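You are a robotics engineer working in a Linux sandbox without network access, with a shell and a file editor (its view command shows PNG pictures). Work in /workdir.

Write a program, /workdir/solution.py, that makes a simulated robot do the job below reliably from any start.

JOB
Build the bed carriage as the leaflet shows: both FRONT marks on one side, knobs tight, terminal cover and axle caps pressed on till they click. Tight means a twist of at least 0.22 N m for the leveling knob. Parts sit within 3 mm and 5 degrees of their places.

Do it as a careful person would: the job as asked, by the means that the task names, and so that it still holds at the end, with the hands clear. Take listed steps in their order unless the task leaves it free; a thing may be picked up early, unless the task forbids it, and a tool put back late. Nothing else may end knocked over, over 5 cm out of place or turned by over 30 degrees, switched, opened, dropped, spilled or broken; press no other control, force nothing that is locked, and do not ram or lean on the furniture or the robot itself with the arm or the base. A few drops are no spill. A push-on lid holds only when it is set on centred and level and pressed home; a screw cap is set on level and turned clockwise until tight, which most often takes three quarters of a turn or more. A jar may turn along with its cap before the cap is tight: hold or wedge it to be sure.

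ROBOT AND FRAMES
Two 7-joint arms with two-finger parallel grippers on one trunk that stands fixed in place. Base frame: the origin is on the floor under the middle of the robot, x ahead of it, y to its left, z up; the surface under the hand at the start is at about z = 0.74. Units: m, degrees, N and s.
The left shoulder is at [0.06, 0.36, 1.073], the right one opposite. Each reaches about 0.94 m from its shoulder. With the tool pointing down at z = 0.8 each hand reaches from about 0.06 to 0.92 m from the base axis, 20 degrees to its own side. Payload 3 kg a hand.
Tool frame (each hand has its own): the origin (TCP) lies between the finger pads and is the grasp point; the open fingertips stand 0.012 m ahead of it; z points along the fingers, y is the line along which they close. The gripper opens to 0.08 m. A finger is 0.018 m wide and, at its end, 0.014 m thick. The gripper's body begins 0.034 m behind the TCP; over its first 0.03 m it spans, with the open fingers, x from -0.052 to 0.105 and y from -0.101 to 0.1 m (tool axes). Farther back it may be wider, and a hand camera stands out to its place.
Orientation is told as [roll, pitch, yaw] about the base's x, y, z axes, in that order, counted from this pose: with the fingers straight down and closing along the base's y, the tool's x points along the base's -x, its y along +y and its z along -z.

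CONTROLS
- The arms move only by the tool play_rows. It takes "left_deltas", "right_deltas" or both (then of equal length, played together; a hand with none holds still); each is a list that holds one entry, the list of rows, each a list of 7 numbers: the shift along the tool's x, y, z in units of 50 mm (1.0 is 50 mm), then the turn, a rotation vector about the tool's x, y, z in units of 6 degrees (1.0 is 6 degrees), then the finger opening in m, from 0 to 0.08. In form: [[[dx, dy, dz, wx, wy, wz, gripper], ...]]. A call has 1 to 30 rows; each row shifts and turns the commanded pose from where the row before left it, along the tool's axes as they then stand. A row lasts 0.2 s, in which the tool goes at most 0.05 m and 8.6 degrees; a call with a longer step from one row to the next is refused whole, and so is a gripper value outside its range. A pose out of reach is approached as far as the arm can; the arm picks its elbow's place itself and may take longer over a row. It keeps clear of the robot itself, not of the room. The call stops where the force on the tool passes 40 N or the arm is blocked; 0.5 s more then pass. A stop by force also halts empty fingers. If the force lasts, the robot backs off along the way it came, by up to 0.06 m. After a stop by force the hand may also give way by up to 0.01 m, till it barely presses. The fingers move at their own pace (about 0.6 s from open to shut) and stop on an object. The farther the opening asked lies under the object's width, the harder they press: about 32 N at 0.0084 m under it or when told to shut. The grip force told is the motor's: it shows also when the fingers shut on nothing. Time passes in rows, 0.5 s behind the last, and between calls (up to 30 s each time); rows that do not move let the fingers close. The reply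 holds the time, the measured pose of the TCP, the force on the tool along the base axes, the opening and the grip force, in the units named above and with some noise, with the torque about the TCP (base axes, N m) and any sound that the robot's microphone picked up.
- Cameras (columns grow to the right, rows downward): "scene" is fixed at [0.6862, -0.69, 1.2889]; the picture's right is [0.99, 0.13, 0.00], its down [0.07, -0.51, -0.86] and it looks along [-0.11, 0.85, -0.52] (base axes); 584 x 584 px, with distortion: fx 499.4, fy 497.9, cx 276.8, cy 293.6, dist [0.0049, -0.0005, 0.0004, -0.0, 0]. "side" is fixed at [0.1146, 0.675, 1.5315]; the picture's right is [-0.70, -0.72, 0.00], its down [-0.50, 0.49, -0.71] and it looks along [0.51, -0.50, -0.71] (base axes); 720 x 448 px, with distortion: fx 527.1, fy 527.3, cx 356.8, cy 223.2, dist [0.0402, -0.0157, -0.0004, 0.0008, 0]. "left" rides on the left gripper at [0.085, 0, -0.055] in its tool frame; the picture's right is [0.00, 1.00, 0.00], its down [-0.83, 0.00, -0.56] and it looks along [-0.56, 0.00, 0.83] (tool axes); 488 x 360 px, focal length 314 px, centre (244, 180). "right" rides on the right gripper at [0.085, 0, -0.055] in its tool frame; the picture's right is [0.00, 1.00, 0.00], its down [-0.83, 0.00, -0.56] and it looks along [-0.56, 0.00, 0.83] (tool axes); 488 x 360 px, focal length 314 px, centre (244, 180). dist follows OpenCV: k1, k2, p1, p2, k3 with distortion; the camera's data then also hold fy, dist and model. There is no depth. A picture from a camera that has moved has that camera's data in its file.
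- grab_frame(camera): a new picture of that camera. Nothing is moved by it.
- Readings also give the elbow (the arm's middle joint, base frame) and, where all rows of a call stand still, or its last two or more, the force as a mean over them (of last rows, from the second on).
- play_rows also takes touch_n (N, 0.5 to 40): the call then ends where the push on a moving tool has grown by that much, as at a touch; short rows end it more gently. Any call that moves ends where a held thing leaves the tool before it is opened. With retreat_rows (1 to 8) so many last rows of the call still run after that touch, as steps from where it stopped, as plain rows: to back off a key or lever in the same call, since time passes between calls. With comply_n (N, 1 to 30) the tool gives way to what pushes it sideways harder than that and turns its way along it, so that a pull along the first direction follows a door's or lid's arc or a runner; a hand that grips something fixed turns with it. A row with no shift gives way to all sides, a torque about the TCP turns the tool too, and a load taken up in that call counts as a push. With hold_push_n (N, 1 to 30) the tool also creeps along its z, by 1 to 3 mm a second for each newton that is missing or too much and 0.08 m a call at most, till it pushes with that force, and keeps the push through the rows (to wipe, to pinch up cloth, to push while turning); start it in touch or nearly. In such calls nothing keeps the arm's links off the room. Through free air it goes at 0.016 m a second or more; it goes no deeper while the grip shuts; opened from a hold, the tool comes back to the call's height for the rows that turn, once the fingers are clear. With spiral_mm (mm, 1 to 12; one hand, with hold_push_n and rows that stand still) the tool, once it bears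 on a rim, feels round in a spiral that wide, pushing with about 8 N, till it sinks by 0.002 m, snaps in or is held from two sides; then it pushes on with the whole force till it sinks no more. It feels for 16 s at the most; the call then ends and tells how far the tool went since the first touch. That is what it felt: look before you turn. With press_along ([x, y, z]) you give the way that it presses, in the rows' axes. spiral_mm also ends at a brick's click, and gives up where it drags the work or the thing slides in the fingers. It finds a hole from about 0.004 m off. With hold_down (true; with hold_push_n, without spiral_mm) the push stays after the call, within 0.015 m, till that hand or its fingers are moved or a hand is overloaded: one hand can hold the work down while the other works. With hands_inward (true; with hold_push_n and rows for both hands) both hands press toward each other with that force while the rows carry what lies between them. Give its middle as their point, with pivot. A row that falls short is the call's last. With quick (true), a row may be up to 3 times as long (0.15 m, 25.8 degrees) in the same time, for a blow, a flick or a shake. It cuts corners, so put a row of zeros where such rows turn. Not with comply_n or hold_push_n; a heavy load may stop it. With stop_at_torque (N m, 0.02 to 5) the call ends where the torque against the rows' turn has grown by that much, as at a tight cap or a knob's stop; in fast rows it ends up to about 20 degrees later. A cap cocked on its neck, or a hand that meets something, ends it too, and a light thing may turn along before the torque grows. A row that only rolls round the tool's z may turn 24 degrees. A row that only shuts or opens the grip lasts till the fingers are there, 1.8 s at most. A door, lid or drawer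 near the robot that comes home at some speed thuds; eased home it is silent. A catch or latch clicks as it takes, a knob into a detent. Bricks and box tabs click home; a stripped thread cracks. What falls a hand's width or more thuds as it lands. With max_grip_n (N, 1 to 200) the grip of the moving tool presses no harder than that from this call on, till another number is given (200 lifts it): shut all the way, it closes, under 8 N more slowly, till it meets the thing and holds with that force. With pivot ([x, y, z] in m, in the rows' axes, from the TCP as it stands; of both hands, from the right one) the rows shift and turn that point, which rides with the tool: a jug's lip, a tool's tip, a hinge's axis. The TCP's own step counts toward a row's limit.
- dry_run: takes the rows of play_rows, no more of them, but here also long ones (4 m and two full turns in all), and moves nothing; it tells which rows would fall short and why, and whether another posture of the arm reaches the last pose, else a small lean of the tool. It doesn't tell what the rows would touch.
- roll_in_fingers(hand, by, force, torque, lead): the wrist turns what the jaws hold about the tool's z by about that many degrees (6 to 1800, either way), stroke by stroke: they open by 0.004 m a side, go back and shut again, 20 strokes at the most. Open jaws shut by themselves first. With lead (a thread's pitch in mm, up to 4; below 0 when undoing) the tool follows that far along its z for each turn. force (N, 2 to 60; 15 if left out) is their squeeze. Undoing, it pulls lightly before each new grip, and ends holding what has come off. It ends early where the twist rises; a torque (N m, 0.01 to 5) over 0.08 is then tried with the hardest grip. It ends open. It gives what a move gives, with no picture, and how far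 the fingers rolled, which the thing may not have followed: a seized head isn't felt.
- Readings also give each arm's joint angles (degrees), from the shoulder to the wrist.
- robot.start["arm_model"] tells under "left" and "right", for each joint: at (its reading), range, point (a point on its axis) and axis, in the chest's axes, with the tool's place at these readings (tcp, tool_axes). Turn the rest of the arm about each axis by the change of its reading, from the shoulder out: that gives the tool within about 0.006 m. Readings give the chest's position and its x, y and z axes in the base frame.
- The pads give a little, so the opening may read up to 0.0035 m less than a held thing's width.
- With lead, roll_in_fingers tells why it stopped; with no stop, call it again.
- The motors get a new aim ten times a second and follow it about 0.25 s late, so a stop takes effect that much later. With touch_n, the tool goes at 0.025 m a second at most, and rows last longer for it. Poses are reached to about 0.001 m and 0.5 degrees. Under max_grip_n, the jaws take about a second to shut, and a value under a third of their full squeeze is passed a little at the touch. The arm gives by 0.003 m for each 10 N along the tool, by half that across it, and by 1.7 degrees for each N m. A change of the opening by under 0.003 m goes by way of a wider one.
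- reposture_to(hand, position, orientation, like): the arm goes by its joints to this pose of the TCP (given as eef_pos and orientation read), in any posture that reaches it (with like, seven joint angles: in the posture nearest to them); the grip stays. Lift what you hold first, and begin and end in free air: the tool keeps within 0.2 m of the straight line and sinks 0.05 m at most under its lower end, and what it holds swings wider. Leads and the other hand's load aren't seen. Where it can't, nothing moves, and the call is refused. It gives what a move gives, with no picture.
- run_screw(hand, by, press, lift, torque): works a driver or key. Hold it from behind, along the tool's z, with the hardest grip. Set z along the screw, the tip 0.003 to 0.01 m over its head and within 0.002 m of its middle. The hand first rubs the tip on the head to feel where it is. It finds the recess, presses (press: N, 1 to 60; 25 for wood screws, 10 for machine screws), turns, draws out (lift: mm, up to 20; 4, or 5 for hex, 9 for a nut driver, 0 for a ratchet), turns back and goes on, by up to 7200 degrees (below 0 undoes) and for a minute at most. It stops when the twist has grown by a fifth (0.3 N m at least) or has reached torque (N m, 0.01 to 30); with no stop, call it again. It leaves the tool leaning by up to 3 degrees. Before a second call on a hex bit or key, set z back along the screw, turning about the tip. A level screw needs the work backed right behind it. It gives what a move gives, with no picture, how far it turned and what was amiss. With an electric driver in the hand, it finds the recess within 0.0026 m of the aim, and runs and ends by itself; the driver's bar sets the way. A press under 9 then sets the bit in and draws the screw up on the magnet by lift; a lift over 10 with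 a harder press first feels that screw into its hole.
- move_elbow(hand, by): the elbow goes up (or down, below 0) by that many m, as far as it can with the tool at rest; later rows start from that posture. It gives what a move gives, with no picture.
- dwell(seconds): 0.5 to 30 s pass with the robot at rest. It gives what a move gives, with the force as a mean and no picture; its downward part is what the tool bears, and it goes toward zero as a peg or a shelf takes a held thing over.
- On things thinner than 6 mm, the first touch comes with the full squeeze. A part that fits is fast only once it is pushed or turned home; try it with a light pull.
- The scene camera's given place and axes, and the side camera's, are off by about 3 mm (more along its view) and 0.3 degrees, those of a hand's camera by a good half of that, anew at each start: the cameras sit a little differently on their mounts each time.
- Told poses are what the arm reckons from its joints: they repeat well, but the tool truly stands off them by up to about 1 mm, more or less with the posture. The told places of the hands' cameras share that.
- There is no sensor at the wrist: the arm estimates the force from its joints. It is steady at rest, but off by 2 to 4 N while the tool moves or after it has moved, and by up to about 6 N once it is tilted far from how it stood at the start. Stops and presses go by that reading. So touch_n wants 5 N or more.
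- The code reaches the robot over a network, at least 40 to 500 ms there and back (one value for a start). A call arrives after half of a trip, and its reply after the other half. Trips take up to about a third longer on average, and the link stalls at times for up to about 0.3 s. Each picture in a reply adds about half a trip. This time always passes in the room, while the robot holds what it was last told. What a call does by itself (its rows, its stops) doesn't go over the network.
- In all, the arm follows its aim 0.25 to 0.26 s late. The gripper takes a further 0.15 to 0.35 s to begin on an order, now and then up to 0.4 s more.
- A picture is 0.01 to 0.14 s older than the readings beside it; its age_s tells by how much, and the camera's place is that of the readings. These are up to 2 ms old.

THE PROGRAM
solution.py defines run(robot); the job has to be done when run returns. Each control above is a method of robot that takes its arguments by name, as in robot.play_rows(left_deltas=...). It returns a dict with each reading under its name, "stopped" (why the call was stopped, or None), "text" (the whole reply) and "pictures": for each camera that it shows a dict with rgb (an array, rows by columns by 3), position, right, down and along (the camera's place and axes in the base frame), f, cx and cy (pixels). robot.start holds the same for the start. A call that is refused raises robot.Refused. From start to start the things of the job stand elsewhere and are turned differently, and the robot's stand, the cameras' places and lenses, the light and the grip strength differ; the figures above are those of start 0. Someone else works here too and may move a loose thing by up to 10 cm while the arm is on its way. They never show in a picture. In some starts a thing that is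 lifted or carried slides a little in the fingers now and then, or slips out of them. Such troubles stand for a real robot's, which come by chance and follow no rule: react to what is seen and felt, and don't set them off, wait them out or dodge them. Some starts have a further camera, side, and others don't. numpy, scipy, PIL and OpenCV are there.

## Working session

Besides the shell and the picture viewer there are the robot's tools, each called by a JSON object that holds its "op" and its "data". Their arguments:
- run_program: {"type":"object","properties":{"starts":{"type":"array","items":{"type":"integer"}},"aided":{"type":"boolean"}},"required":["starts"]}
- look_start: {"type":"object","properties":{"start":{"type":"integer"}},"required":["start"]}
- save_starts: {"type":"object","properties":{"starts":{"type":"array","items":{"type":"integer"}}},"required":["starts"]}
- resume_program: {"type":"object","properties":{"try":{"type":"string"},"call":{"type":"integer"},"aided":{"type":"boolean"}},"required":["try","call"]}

Start 0 reads:
t: 0.0
left_eef_pos: [0.5239, 0.1951, 1.0367]
left_orientation: [0.0, 0.1, -0.1]
left_ft_force: [0.0, 0.0, 0.0]
left_ft_torque: [0.0, 0.0, 0.0]
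left_opening: 0.08
left_grasp_force: 0.0
left_joint angles: [14.8, -7.1, 4.6, 132.2, 0.7, 55.0, 18.9]
left_elbow: [0.099, 0.343, 1.3969]
right_eef_pos: [0.5394, -0.2385, 1.0084]
right_orientation: [-0.1, 0.1, 0.2]
right_ft_force: [0.0, 0.0, 0.0]
right_ft_torque: [0.0, 0.0, 0.0]
right_opening: 0.08
right_grasp_force: 0.0
right_joint angles: [9.1, -4.5, 5.1, 133.7, 0.5, 50.8, 13.7]
right_elbow: [0.115, -0.344, 1.3942]
chest position: [-0.0, -0.0001, 1.073]
chest axes: [[1.0, -0.0002, 0.0], [0.0002, 1.0, 0.0], [0.0, 0.0, 1.0]]
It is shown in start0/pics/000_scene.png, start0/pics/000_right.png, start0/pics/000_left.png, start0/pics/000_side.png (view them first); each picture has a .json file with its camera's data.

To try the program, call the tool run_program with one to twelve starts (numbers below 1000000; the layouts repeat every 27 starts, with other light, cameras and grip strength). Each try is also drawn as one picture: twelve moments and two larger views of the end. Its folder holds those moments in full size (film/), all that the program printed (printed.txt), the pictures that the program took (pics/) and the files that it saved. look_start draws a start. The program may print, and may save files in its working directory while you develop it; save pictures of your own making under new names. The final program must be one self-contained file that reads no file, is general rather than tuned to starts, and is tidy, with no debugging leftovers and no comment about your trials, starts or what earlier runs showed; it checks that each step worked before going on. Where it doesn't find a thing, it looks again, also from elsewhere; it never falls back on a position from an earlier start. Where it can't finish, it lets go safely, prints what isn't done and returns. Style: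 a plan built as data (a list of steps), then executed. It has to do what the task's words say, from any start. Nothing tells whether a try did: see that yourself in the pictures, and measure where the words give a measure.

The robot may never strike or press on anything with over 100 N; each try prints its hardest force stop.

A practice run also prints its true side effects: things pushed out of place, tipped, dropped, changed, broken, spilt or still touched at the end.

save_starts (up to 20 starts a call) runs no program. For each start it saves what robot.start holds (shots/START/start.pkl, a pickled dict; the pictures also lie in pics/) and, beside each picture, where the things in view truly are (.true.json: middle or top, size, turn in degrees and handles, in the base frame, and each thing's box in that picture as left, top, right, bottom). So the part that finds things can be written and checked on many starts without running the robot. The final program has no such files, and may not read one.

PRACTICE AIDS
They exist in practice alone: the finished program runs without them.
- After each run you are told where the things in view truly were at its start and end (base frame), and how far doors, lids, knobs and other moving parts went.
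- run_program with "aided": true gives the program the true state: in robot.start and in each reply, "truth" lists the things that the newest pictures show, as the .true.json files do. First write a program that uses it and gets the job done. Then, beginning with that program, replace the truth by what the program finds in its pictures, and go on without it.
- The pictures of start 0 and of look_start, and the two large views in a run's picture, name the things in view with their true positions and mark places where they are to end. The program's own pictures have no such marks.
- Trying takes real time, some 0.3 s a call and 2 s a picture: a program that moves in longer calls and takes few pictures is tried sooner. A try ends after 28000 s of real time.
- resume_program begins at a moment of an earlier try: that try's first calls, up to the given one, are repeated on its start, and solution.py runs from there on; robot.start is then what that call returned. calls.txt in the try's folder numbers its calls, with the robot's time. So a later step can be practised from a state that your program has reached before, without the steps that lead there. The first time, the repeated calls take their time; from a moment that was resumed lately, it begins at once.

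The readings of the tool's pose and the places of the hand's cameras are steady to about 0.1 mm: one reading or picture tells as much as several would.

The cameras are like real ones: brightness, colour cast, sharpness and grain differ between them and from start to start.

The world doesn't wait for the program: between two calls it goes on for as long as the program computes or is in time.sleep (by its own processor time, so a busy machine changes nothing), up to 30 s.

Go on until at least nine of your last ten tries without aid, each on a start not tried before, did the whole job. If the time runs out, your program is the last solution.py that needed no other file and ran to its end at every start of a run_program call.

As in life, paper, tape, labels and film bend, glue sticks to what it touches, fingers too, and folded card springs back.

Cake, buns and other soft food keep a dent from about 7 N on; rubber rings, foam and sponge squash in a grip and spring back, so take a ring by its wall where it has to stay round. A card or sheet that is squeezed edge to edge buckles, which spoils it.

```bash
cd /workdir; ls -laR . | head -50; cat start0/pics/*.json; nproc; free -g; python3 -c "import cv2, scipy, numpy; print(cv2.__version__, scipy.__version__, numpy.__version__)"; pip list 2>/dev/null
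```

```text
.:
total 16
drwxr-xr-x  4 agent agent 4096 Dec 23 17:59 .
drwxr-xr-x 22 root  root  4096 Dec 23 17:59 ..
drwxr-xr-x  2 agent agent 4096 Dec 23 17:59 pics
drwxr-xr-x  3 agent agent 4096 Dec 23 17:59 start0

./pics:
total 8
drwxr-xr-x 2 agent agent 4096 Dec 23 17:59 .
drwxr-xr-x 4 agent agent 4096 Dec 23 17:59 ..

./start0:
total 12
drwxr-xr-x 3 agent agent 4096 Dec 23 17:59 .
drwxr-xr-x 4 agent agent 4096 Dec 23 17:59 ..
drwxr-xr-x 2 agent agent 4096 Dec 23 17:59 pics

./start0/pics:
total 1424
drwxr-xr-x 2 agent agent   4096 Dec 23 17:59 .
drwxr-xr-x 3 agent agent   4096 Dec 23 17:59 ..
-rw-r--r-- 1 agent agent    194 Jan  1  1970 000_left.json
-rw-r--r-- 1 agent agent 244086 Jan  1  1970 000_left.png
-rw-r--r-- 1 agent agent    196 Jan  1  1970 000_right.json
-rw-r--r-- 1 agent agent 229846 Jan  1  1970 000_right.png
-rw-r--r-- 1 agent agent    271 Jan  1  1970 000_scene.json
-rw-r--r-- 1 agent agent 550408 Jan  1  1970 000_scene.png
-rw-r--r-- 1 agent agent    276 Jan  1  1970 000_side.json
-rw-r--r-- 1 agent agent 400887 Jan  1  1970 000_side.png
{"position": [0.4382, 0.1951, 1.0914], "right": [0.0013, 1.0, 0.002], "down": [0.8269, -0.0023, 0.5623], "along": [0.5623, 0.0009, -0.8269], "f": 313.9, "cx": 244.0, "cy": 180.0, "age_s": 0.119}{"position": [0.4547, -0.2379, 1.0629], "right": [-0.0043, 1.0, 0.0005], "down": [0.8269, 0.0032, 0.5623], "along": [0.5623, 0.0028, -0.8269], "f": 313.9, "cx": 244.0, "cy": 180.0, "age_s": 0.106}{"position": [0.6862, -0.69, 1.2889], "right": [0.9913, 0.1318, 0.0], "down": [0.0679, -0.5107, -0.8571], "along": [-0.113, 0.8496, -0.5152], "f": 499.4, "cx": 276.8, "cy": 293.6, "fy": 497.9, "dist": [0.0049, -0.0005, 0.0004, -0.0, 0], "model": "radial", "age_s": 0.101}{"position": [0.1146, 0.675, 1.5315], "right": [-0.6985, -0.7156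, 0.0], "down": [-0.5046, 0.4925, -0.7091], "along": [0.5074, -0.4953, -0.7051], "f": 527.1, "cx": 356.8, "cy": 223.2, "fy": 527.3, "dist": [0.0402, -0.0157, -0.0004, 0.0008, 0], "model": "radial", "age_s": 0.12}2
               total        used        free      shared  buff/cache   available
Mem:               3           0           3           0           0           3
Swap:              0           0           0
4.12.0 1.16.1 2.3.5
```

View /workdir/start0/pics/000_scene.png

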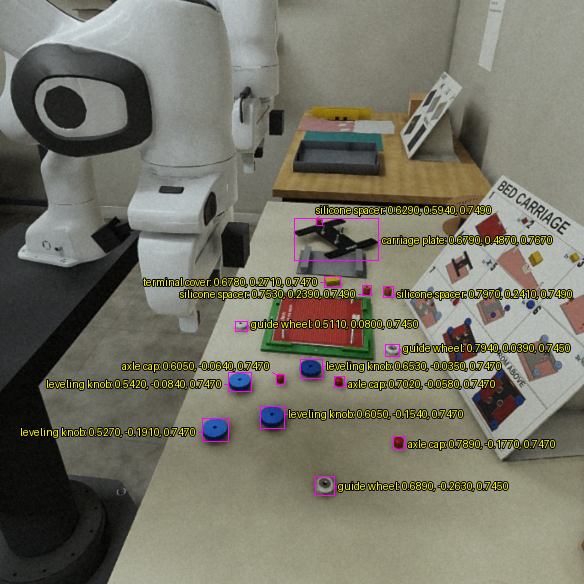

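View /workdir/start0/pics/000_right.png

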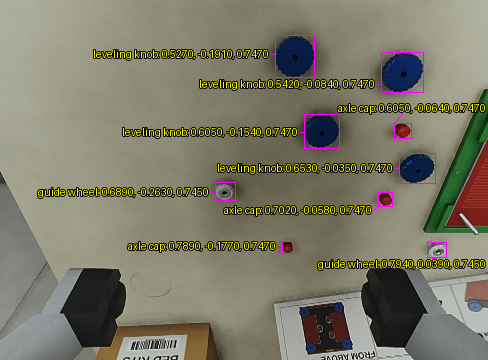

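View /workdir/start0/pics/000_left.png

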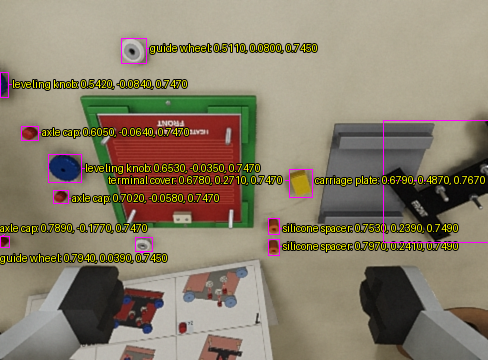

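View /workdir/start0/pics/000_side.png

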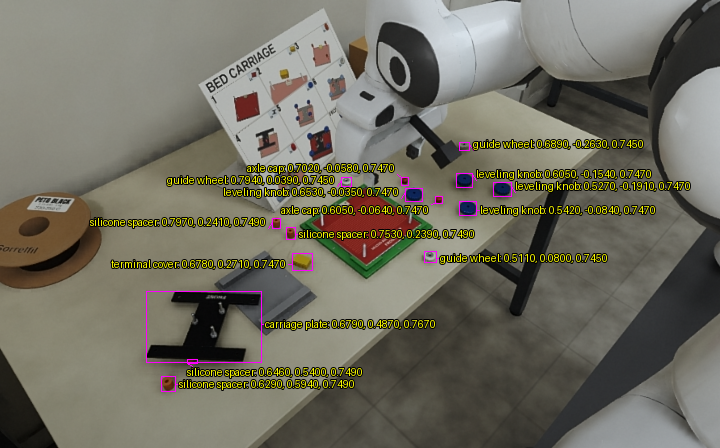

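{"op": "save_starts", "data": {"starts": [0,1,2,3,4,5,6,7,8,9,10,11,12,13,14,15,16,17,18,19]}}

```text
shots/0: start.pkl, pics/000_scene.true.json, pics/000_right.true.json, pics/000_left.true.json, pics/000_side.true.json
shots/1: start.pkl, pics/000_scene.true.json, pics/000_right.true.json, pics/000_left.true.json, pics/000_side.true.json
shots/2: start.pkl, pics/000_scene.true.json, pics/000_right.true.json, pics/000_left.true.json, pics/000_side.true.json
shots/3: start.pkl, pics/000_scene.true.json, pics/000_right.true.json, pics/000_left.true.json, pics/000_side.true.json
shots/4: start.pkl, pics/000_scene.true.json, pics/000_right.true.json, pics/000_left.true.json, pics/000_side.true.json
shots/5: start.pkl, pics/000_scene.true.json, pics/000_right.true.json, pics/000_left.true.json, pics/000_side.true.json
shots/6: start.pkl, pics/000_scene.true.json, pics/000_right.true.json, pics/000_left.true.json, pics/000_side.true.json
shots/7: start.pkl, pics/000_scene.true.json, pics/000_right.true.json, pics/000_left.true.json, pics/000_side.true.json
shots/8: start.pkl, pics/000_scene.true.json, pics/000_right.true.json, pics/000_left.true.json, pics/000_side.true.json
shots/9: start.pkl, pics/000_scene.true.json, pics/000_right.true.json, pics/000_left.true.json, pics/000_side.true.json
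shots/10: start.pkl, pics/000_scene.true.json, pics/000_right.true.json, pics/000_left.true.json, pics/000_side.true.json
shots/11: start.pkl, pics/000_scene.true.json, pics/000_right.true.json, pics/000_left.true.json, pics/000_side.true.json
shots/12: start.pkl, pics/000_scene.true.json, pics/000_right.true.json, pics/000_left.true.json, pics/000_side.true.json
shots/13: start.pkl, pics/000_scene.true.json, pics/000_right.true.json, pics/000_left.true.json, pics/000_side.true.json
shots/14: start.pkl, pics/000_scene.true.json, pics/000_right.true.json, pics/000_left.true.json, pics/000_side.true.json
shots/15: start.pkl, pics/000_scene.true.json, pics/000_right.true.json, pics/000_left.true.json, pics/000_side.true.json
shots/16: start.pkl, pics/000_scene.true.json, pics/000_right.true.json, pics/000_left.true.json, pics/000_side.true.json
shots/17: start.pkl, pics/000_scene.true.json, pics/000_right.true.json, pics/000_left.true.json, pics/000_side.true.json
shots/18: start.pkl, pics/000_scene.true.json, pics/000_right.true.json, pics/000_left.true.json, pics/000_side.true.json
shots/19: start.pkl, pics/000_scene.true.json, pics/000_right.true.json, pics/000_left.true.json, pics/000_side.true.json
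```

{"op": "save_starts", "data": {"starts": [20,21,22,23,24,25,26]}}

```text
shots/20: start.pkl, pics/000_scene.true.json, pics/000_right.true.json, pics/000_left.true.json, pics/000_side.true.json
shots/21: start.pkl, pics/000_scene.true.json, pics/000_right.true.json, pics/000_left.true.json, pics/000_side.true.json
shots/22: start.pkl, pics/000_scene.true.json, pics/000_right.true.json, pics/000_left.true.json, pics/000_side.true.json
shots/23: start.pkl, pics/000_scene.true.json, pics/000_right.true.json, pics/000_left.true.json, pics/000_side.true.json
shots/24: start.pkl, pics/000_scene.true.json, pics/000_right.true.json, pics/000_left.true.json, pics/000_side.true.json
shots/25: start.pkl, pics/000_scene.true.json, pics/000_right.true.json, pics/000_left.true.json, pics/000_side.true.json
shots/26: start.pkl, pics/000_scene.true.json, pics/000_right.true.json, pics/000_left.true.json, pics/000_side.true.json
```

```bash
cd /workdir; ls shots/0 shots/0/pics; for f in shots/0/pics/*.true.json; do echo $f; cat $f; echo; done; python3 - <<'E'
import pickle
d=pickle.load(open('shots/0/start.pkl','rb'))
for k,v in d.items():
    if k=='pictures':
        for c,p in v.items(): print(c,{a:(b if a!='rgb' else b.shape) for a,b in p.items()})
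    else: print(k,repr(v))
E
```

```text
shots/0:
pics
start.pkl

shots/0/pics:
000_left.json
000_left.png
000_left.true.json
000_right.json
000_right.png
000_right.true.json
000_scene.json
000_scene.png
000_scene.true.json
000_side.json
000_side.png
000_side.true.json
shots/0/pics/000_left.true.json
{"time_s": 0.0, "things": [{"name": "silicone spacer", "centre": [0.753, 0.239, 0.749], "size": [0.016, 0.016, 0.018], "yaw": 87.0, "tilt": 0, "foot_top_z": [0.74, 0.758], "box": [268, 218, 279, 234]}, {"name": "silicone spacer", "centre": [0.646, 0.54, 0.749], "size": [0.016, 0.016, 0.018], "yaw": 80.0, "tilt": 0, "foot_top_z": [0.74, 0.758]}, {"name": "silicone spacer", "centre": [0.797, 0.241, 0.749], "size": [0.016, 0.016, 0.018], "yaw": -135.0, "tilt": 0, "foot_top_z": [0.74, 0.758], "box": [268, 239, 279, 255]}, {"name": "silicone spacer", "centre": [0.629, 0.594, 0.749], "size": [0.016, 0.016, 0.018], "yaw": 165.0, "tilt": 0, "foot_top_z": [0.74, 0.758]}, {"name": "carriage plate", "centre": [0.679, 0.487, 0.767], "size": [0.16, 0.148, 0.029], "yaw": 43.0, "tilt": 6, "foot_top_z": [0.744, 0.789], "box": [383, 120, 488, 242]}, {"name": "guide wheel", "centre": [0.794, 0.039, 0.745], "size": [0.024, 0.024, 0.01], "yaw": -63.0, "tilt": 0, "foot_top_z": [0.74, 0.75], "box": [135, 237, 152, 251]}, {"name": "guide wheel", "centre": [0.689, -0.263, 0.745], "size": [0.024, 0.024, 0.01], "yaw": 87.0, "tilt": 0, "foot_top_z": [0.74, 0.75]}, {"name": "guide wheel", "centre": [0.511, 0.08, 0.745], "size": [0.024, 0.024, 0.01], "yaw": 117.0, "tilt": 0, "foot_top_z": [0.74, 0.75], "box": [121, 38, 146, 63]}, {"name": "terminal cover", "centre": [0.678, 0.271, 0.747], "size": [0.031, 0.021, 0.014], "yaw": 21.0, "tilt": 0, "foot_top_z": [0.74, 0.754], "box": [289, 169, 312, 197]}, {"name":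 "leveling knob", "centre": [0.542, -0.084, 0.747], "size": [0.036, 0.036, 0.014], "yaw": -101.0, "tilt": 0, "foot_top_z": [0.74, 0.754], "box": [0, 72, 8, 97]}, {"name": "leveling knob", "centre": [0.527, -0.191, 0.747], "size": [0.036, 0.036, 0.014], "yaw": -110.0, "tilt": 0, "foot_top_z": [0.74, 0.754]}, {"name": "leveling knob", "centre": [0.653, -0.035, 0.747], "size": [0.036, 0.036, 0.014], "yaw": 169.0, "tilt": 0, "foot_top_z": [0.74, 0.754], "box": [48, 154, 81, 182]}, {"name": "leveling knob", "centre": [0.605, -0.154, 0.747], "size": [0.036, 0.036, 0.014], "yaw": -169.0, "tilt": 0, "foot_top_z": [0.74, 0.754]}, {"name": "axle cap", "centre": [0.605, -0.064, 0.747], "size": [0.014, 0.014, 0.014], "yaw": -61.0, "tilt": 0, "foot_top_z": [0.74, 0.753], "box": [21, 126, 38, 140]}, {"name": "axle cap", "centre": [0.702, -0.058, 0.747], "size": [0.014, 0.014, 0.014], "yaw": -74.0, "tilt": 0, "foot_top_z": [0.74, 0.753], "box": [53, 190, 68, 203]}, {"name": "axle cap", "centre": [0.789, -0.177, 0.747], "size": [0.014, 0.014, 0.014], "yaw": -118.0, "tilt": 0, "foot_top_z": [0.74, 0.753], "box": [0, 236, 9, 247]}]}
shots/0/pics/000_right.true.json
{"time_s": 0.0, "things": [{"name": "silicone spacer", "centre": [0.753, 0.239, 0.749], "size": [0.016, 0.016, 0.018], "yaw": 87.0, "tilt": 0, "foot_top_z": [0.74, 0.758]}, {"name": "silicone spacer", "centre": [0.646, 0.54, 0.749], "size": [0.016, 0.016, 0.018], "yaw": 80.0, "tilt": 0, "foot_top_z": [0.74, 0.758]}, {"name": "silicone spacer", "centre": [0.797, 0.241, 0.749], "size": [0.016, 0.016, 0.018], "yaw": -135.0, "tilt": 0, "foot_top_z": [0.74, 0.758]}, {"name": "silicone spacer", "centre": [0.629, 0.594, 0.749], "size": [0.016, 0.016, 0.018], "yaw": 165.0, "tilt": 0, "foot_top_z": [0.74, 0.758]}, {"name": "carriage plate",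 "centre": [0.679, 0.487, 0.767], "size": [0.16, 0.148, 0.029], "yaw": 43.0, "tilt": 6, "foot_top_z": [0.744, 0.789]}, {"name": "guide wheel", "centre": [0.794, 0.039, 0.745], "size": [0.024, 0.024, 0.01], "yaw": -63.0, "tilt": 0, "foot_top_z": [0.74, 0.75], "box": [427, 242, 446, 257]}, {"name": "guide wheel", "centre": [0.689, -0.263, 0.745], "size": [0.024, 0.024, 0.01], "yaw": 87.0, "tilt": 0, "foot_top_z": [0.74, 0.75], "box": [215, 182, 235, 200]}, {"name": "guide wheel", "centre": [0.511, 0.08, 0.745], "size": [0.024, 0.024, 0.01], "yaw": 117.0, "tilt": 0, "foot_top_z": [0.74, 0.75]}, {"name": "terminal cover", "centre": [0.678, 0.271, 0.747], "size": [0.031, 0.021, 0.014], "yaw": 21.0, "tilt": 0, "foot_top_z": [0.74, 0.754]}, {"name": "leveling knob", "centre": [0.542, -0.084, 0.747], "size": [0.036, 0.036, 0.014], "yaw": -101.0, "tilt": 0, "foot_top_z": [0.74, 0.754], "box": [381, 52, 423, 92]}, {"name": "leveling knob", "centre": [0.527, -0.191, 0.747], "size": [0.036, 0.036, 0.014], "yaw": -110.0, "tilt": 0, "foot_top_z": [0.74, 0.754], "box": [275, 35, 314, 77]}, {"name": "leveling knob", "centre": [0.653, -0.035, 0.747], "size": [0.036, 0.036, 0.014], "yaw": 169.0, "tilt": 0, "foot_top_z": [0.74, 0.754], "box": [399, 153, 435, 183]}, {"name": "leveling knob", "centre": [0.605, -0.154, 0.747], "size": [0.036, 0.036, 0.014], "yaw": -169.0, "tilt": 0, "foot_top_z": [0.74, 0.754], "box": [304, 114, 339, 148]}, {"name": "axle cap", "centre": [0.605, -0.064, 0.747], "size": [0.014, 0.014, 0.014], "yaw": -61.0, "tilt": 0, "foot_top_z": [0.74, 0.753], "box": [394, 123, 411, 138]}, {"name": "axle cap", "centre": [0.702, -0.058, 0.747], "size": [0.014, 0.014, 0.014], "yaw": -74.0, "tilt": 0, "foot_top_z": [0.74, 0.753], "box": [378, 192, 392, 206]}, {"name": "axle cap",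 "centre": [0.789, -0.177, 0.747], "size": [0.014, 0.014, 0.014], "yaw": -118.0, "tilt": 0, "foot_top_z": [0.74, 0.753], "box": [282, 241, 293, 253]}]}
shots/0/pics/000_scene.true.json
{"time_s": 0.0, "things": [{"name": "silicone spacer", "centre": [0.753, 0.239, 0.749], "size": [0.016, 0.016, 0.018], "yaw": 87.0, "tilt": 0, "foot_top_z": [0.74, 0.758], "box": [362, 285, 371, 295]}, {"name": "silicone spacer", "centre": [0.646, 0.54, 0.749], "size": [0.016, 0.016, 0.018], "yaw": 80.0, "tilt": 0, "foot_top_z": [0.74, 0.758]}, {"name": "silicone spacer", "centre": [0.797, 0.241, 0.749], "size": [0.016, 0.016, 0.018], "yaw": -135.0, "tilt": 0, "foot_top_z": [0.74, 0.758], "box": [383, 286, 393, 297]}, {"name": "silicone spacer", "centre": [0.629, 0.594, 0.749], "size": [0.016, 0.016, 0.018], "yaw": 165.0, "tilt": 0, "foot_top_z": [0.74, 0.758], "box": [316, 218, 322, 225]}, {"name": "carriage plate", "centre": [0.679, 0.487, 0.767], "size": [0.16, 0.148, 0.029], "yaw": 43.0, "tilt": 6, "foot_top_z": [0.744, 0.789], "box": [294, 218, 378, 260]}, {"name": "guide wheel", "centre": [0.794, 0.039, 0.745], "size": [0.024, 0.024, 0.01], "yaw": -63.0, "tilt": 0, "foot_top_z": [0.74, 0.75], "box": [385, 344, 399, 356]}, {"name": "guide wheel", "centre": [0.689, -0.263, 0.745], "size": [0.024, 0.024, 0.01], "yaw": 87.0, "tilt": 0, "foot_top_z": [0.74, 0.75], "box": [315, 476, 334, 495]}, {"name": "guide wheel", "centre": [0.511, 0.08, 0.745], "size": [0.024, 0.024, 0.01], "yaw": 117.0, "tilt": 0, "foot_top_z": [0.74, 0.75], "box": [235, 321, 247, 331]}, {"name": "terminal cover", "centre": [0.678, 0.271, 0.747], "size": [0.031, 0.021, 0.014], "yaw": 21.0, "tilt": 0, "foot_top_z": [0.74, 0.754], "box": [324, 276, 340, 287]}, {"name": "leveling knob", "centre": [0.542, -0.084, 0.747],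 "size": [0.036, 0.036, 0.014], "yaw": -101.0, "tilt": 0, "foot_top_z": [0.74, 0.754], "box": [228, 372, 251, 391]}, {"name": "leveling knob", "centre": [0.527, -0.191, 0.747], "size": [0.036, 0.036, 0.014], "yaw": -110.0, "tilt": 0, "foot_top_z": [0.74, 0.754], "box": [202, 418, 228, 441]}, {"name": "leveling knob", "centre": [0.653, -0.035, 0.747], "size": [0.036, 0.036, 0.014], "yaw": 169.0, "tilt": 0, "foot_top_z": [0.74, 0.754], "box": [300, 359, 322, 378]}, {"name": "leveling knob", "centre": [0.605, -0.154, 0.747], "size": [0.036, 0.036, 0.014], "yaw": -169.0, "tilt": 0, "foot_top_z": [0.74, 0.754], "box": [260, 406, 284, 428]}, {"name": "axle cap", "centre": [0.605, -0.064, 0.747], "size": [0.014, 0.014, 0.014], "yaw": -61.0, "tilt": 0, "foot_top_z": [0.74, 0.753], "box": [276, 374, 284, 384]}, {"name": "axle cap", "centre": [0.702, -0.058, 0.747], "size": [0.014, 0.014, 0.014], "yaw": -74.0, "tilt": 0, "foot_top_z": [0.74, 0.753], "box": [334, 376, 344, 387]}, {"name": "axle cap", "centre": [0.789, -0.177, 0.747], "size": [0.014, 0.014, 0.014], "yaw": -118.0, "tilt": 0, "foot_top_z": [0.74, 0.753], "box": [393, 436, 404, 449]}]}
shots/0/pics/000_side.true.json
{"time_s": 0.0, "things": [{"name": "silicone spacer", "centre": [0.753, 0.239, 0.749], "size": [0.016, 0.016, 0.018], "yaw": 87.0, "tilt": 0, "foot_top_z": [0.74, 0.758], "box": [286, 227, 295, 239]}, {"name": "silicone spacer", "centre": [0.646, 0.54, 0.749], "size": [0.016, 0.016, 0.018], "yaw": 80.0, "tilt": 0, "foot_top_z": [0.74, 0.758], "box": [187, 359, 197, 363]}, {"name": "silicone spacer", "centre": [0.797, 0.241, 0.749], "size": [0.016, 0.016, 0.018], "yaw": -135.0, "tilt": 0, "foot_top_z": [0.74, 0.758], "box": [272, 218, 280, 228]}, {"name": "silicone spacer", "centre": [0.629, 0.594, 0.749],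 "size": [0.016, 0.016, 0.018], "yaw": 165.0, "tilt": 0, "foot_top_z": [0.74, 0.758], "box": [161, 376, 175, 391]}, {"name": "carriage plate", "centre": [0.679, 0.487, 0.767], "size": [0.16, 0.148, 0.029], "yaw": 43.0, "tilt": 6, "foot_top_z": [0.744, 0.789], "box": [146, 291, 261, 362]}, {"name": "guide wheel", "centre": [0.794, 0.039, 0.745], "size": [0.024, 0.024, 0.01], "yaw": -63.0, "tilt": 0, "foot_top_z": [0.74, 0.75], "box": [341, 177, 351, 186]}, {"name": "guide wheel", "centre": [0.689, -0.263, 0.745], "size": [0.024, 0.024, 0.01], "yaw": 87.0, "tilt": 0, "foot_top_z": [0.74, 0.75], "box": [459, 142, 469, 150]}, {"name": "guide wheel", "centre": [0.511, 0.08, 0.745], "size": [0.024, 0.024, 0.01], "yaw": 117.0, "tilt": 0, "foot_top_z": [0.74, 0.75], "box": [424, 251, 436, 262]}, {"name": "terminal cover", "centre": [0.678, 0.271, 0.747], "size": [0.031, 0.021, 0.014], "yaw": 21.0, "tilt": 0, "foot_top_z": [0.74, 0.754], "box": [292, 253, 312, 270]}, {"name": "leveling knob", "centre": [0.542, -0.084, 0.747], "size": [0.036, 0.036, 0.014], "yaw": -101.0, "tilt": 0, "foot_top_z": [0.74, 0.754], "box": [459, 201, 476, 215]}, {"name": "leveling knob", "centre": [0.527, -0.191, 0.747], "size": [0.036, 0.036, 0.014], "yaw": -110.0, "tilt": 0, "foot_top_z": [0.74, 0.754], "box": [493, 182, 511, 196]}, {"name": "leveling knob", "centre": [0.653, -0.035, 0.747], "size": [0.036, 0.036, 0.014], "yaw": 169.0, "tilt": 0, "foot_top_z": [0.74, 0.754], "box": [405, 188, 422, 201]}, {"name": "leveling knob", "centre": [0.605, -0.154, 0.747], "size": [0.036, 0.036, 0.014], "yaw": -169.0, "tilt": 0, "foot_top_z": [0.74, 0.754], "box": [456, 173, 472, 187]}, {"name": "axle cap", "centre": [0.605, -0.064, 0.747], "size": [0.014, 0.014, 0.014], "yaw": -61.0, "tilt": 0, "foot_top_z":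 [0.74, 0.753], "box": [435, 196, 442, 203]}, {"name": "axle cap", "centre": [0.702, -0.058, 0.747], "size": [0.014, 0.014, 0.014], "yaw": -74.0, "tilt": 0, "foot_top_z": [0.74, 0.753], "box": [401, 177, 408, 185]}, {"name": "axle cap", "centre": [0.789, -0.177, 0.747], "size": [0.014, 0.014, 0.014], "yaw": -118.0, "tilt": 0, "foot_top_z": [0.74, 0.753]}]}
stopped None
text 't: 0.0\nleft_eef_pos: [0.5239, 0.1951, 1.0367]\nleft_orientation: [0.0, 0.1, -0.1]\nleft_ft_force: [0.0, 0.0, 0.0]\nleft_ft_torque: [0.0, 0.0, 0.0]\nleft_opening: 0.08\nleft_grasp_force: 0.0\nleft_joint angles: [14.8, -7.1, 4.6, 132.2, 0.7, 55.0, 18.9]\nleft_elbow: [0.099, 0.343, 1.3969]\nright_eef_pos: [0.5394, -0.2385, 1.0084]\nright_orientation: [-0.1, 0.1, 0.2]\nright_ft_force: [0.0, 0.0, 0.0]\nright_ft_torque: [0.0, 0.0, 0.0]\nright_opening: 0.08\nright_grasp_force: 0.0\nright_joint angles: [9.1, -4.5, 5.1, 133.7, 0.5, 50.8, 13.7]\nright_elbow: [0.115, -0.344, 1.3942]\nchest position: [-0.0, -0.0001, 1.073]\nchest axes: [[1.0, -0.0002, 0.0], [0.0002, 1.0, 0.0], [0.0, 0.0, 1.0]]'
t 0.0
left_eef_pos [0.5239, 0.1951, 1.0367]
left_orientation [0.0, 0.1, -0.1]
left_ft_force [0.0, 0.0, 0.0]
left_ft_torque [0.0, 0.0, 0.0]
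left_opening 0.08
left_grasp_force 0.0
left_joint angles [14.8, -7.1, 4.6, 132.2, 0.7, 55.0, 18.9]
left_elbow [0.099, 0.343, 1.3969]
right_eef_pos [0.5394, -0.2385, 1.0084]
right_orientation [-0.1, 0.1, 0.2]
right_ft_force [0.0, 0.0, 0.0]
right_ft_torque [0.0, 0.0, 0.0]
right_opening 0.08
right_grasp_force 0.0
right_joint angles [9.1, -4.5, 5.1, 133.7, 0.5, 50.8, 13.7]
right_elbow [0.115, -0.344, 1.3942]
chest position [-0.0, -0.0001, 1.073]
chest axes [[1.0, -0.0002, 0.0], [0.0002, 1.0, 0.0], [0.0, 0.0, 1.0]]
scene {'position': array([ 0.6862, -0.69  ,  1.2889]), 'right': array([0.9913, 0.1318, 0.    ]), 'down': array([ 0.0679, -0.5107, -0.8571]), 'along': array([-0.113 ,  0.8496, -0.5152]), 'f': 499.4, 'cx': 276.8, 'cy': 293.6, 'fy': 497.9, 'dist': array([ 0.0049, -0.0005,  0.0004, -0.    ,  0.    ]), 'model': 'radial', 'age_s': 0.101, 'rgb': (584, 584, 3)}
right {'position': array([ 0.4547, -0.2379,  1.0629]), 'right': array([-4.3e-03,  1.0e+00,  5.0e-04]), 'down': array([0.8269, 0.0032, 0.5623]), 'along': array([ 0.5623,  0.0028, -0.8269]), 'f': 313.9, 'cx': 244.0, 'cy': 180.0, 'age_s': 0.106, 'rgb': (360, 488, 3)}
left {'position': array([0.4382, 0.1951, 1.0914]), 'right': array([0.0013, 1.    , 0.002 ]), 'down': array([ 0.8269, -0.0023,  0.5623]), 'along': array([ 0.5623,  0.0009, -0.8269]), 'f': 313.9, 'cx': 244.0, 'cy': 180.0, 'age_s': 0.119, 'rgb': (360, 488, 3)}
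side {'position': array([0.1146, 0.675 , 1.5315]), 'right': array([-0.6985, -0.7156,  0.    ]), 'down': array([-0.5046,  0.4925, -0.7091]), 'along': array([ 0.5074, -0.4953, -0.7051]), 'f': 527.1, 'cx': 356.8, 'cy': 223.2, 'fy': 527.3, 'dist': array([ 0.0402, -0.0157, -0.0004,  0.0008,  0.    ]), 'model': 'radial', 'age_s': 0.12, 'rgb': (448, 720, 3)}
arm_model {'left': {'at': [14.82, -7.12, 4.65, 132.17, 0.73, 54.98, 18.94], 'range': [[-164.0, 164.0], [-99.0, 99.0], [-164.0, 164.0], [6.0, 174.0], [-164.0, 164.0], [-33.0, 179.0], [-209.0, 119.0]], 'point': [[0.06, 0.36, 0.0], [0.06, 0.36, 0.0], [0.0222, 0.37, 0.3136], [0.0993, 0.3427, 0.3238], [0.4409, 0.2238, 0.1706], [0.4409, 0.2238, 0.1706], [0.524, 0.1951, 0.0635]], 'axis': [[0.0, 0.0, -1.0], [0.2559, 0.9667, 0.0], [0.1197, -0.0317, -0.9923], [0.3327, 0.943, 0.01], [-0.7736, 0.2669, 0.5747], [0.3259, 0.9454, -0.0003], [0.0012, 0.0, 1.0]], 'slides': [False, False, False, False, False, False, False], 'tcp': [0.5238, 0.1951, -0.0365], 'tool_axes': [[-1.0, 0.0014, 0.0012], [0.0014, 1.0, 0.0], [-0.0012, 0.0, -1.0]]}, 'right': {'at': [9.08, -4.51, 5.13, 133.73, 0.46, 50.84, 13.67], 'range': [[-164.0, 164.0], [-99.0, 99.0], [-164.0, 164.0], [6.0, 174.0], [-164.0, 164.0], [-33.0, 179.0], [-209.0, 119.0]], 'point': [[0.06, -0.36, 0.0], [0.06, -0.36, 0.0], [0.0355, -0.3639, 0.315], [0.1152, -0.3437, 0.3215], [0.4544, -0.2592, 0.1425], [0.4544, -0.2592, 0.1425], [0.5397, -0.2382, 0.0353]], 'axis': [[0.0, 0.0, 1.0], [-0.1579, 0.9875, 0.0], [-0.0776, -0.0124, 0.9969], [-0.2452, 0.9694, -0.007], [0.7519, 0.1856, -0.6326], [-0.2403, 0.9707, -0.0008], [-0.0012, -0.0011, -1.0]], 'slides': [False, False, False, False, False, False, False], 'tcp': [0.5396, -0.2383, -0.0647], 'tool_axes': [[-1.0, -0.0041, 0.0012], [-0.0041, 1.0, -0.0011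], [-0.0012, -0.0011, -1.0]]}}
```

```bash
cd /workdir; mkdir -p tmp; python3 - <<'E'
import pickle, numpy as np, cv2
for name in ['scene','left','right','side']:
  for part in range(3):
    ims=[]
    for s in range(part*9,part*9+9):
        d=pickle.load(open(f'shots/{s}/start.pkl','rb'))
        if name not in d['pictures']:
            print(s,'no',name); im=np.zeros((448,720,3),np.uint8)
        else: im=d['pictures'][name]['rgb'][:,:,::-1].copy()
        cv2.putText(im,str(s),(10,30),0,1,(0,255,255),2)
        ims.append(im)
    h=max(i.shape[0] for i in ims);w=max(i.shape[1] for i in ims)
    ims=[cv2.copyMakeBorder(i,0,h-i.shape[0],0,w-i.shape[1],0) for i in ims]
    cv2.imwrite(f'tmp/m_{name}{part}.png',np.vstack([np.hstack(ims[i*3:i*3+3]) for i in range(3)]))
E
```

```text
(no output)
```

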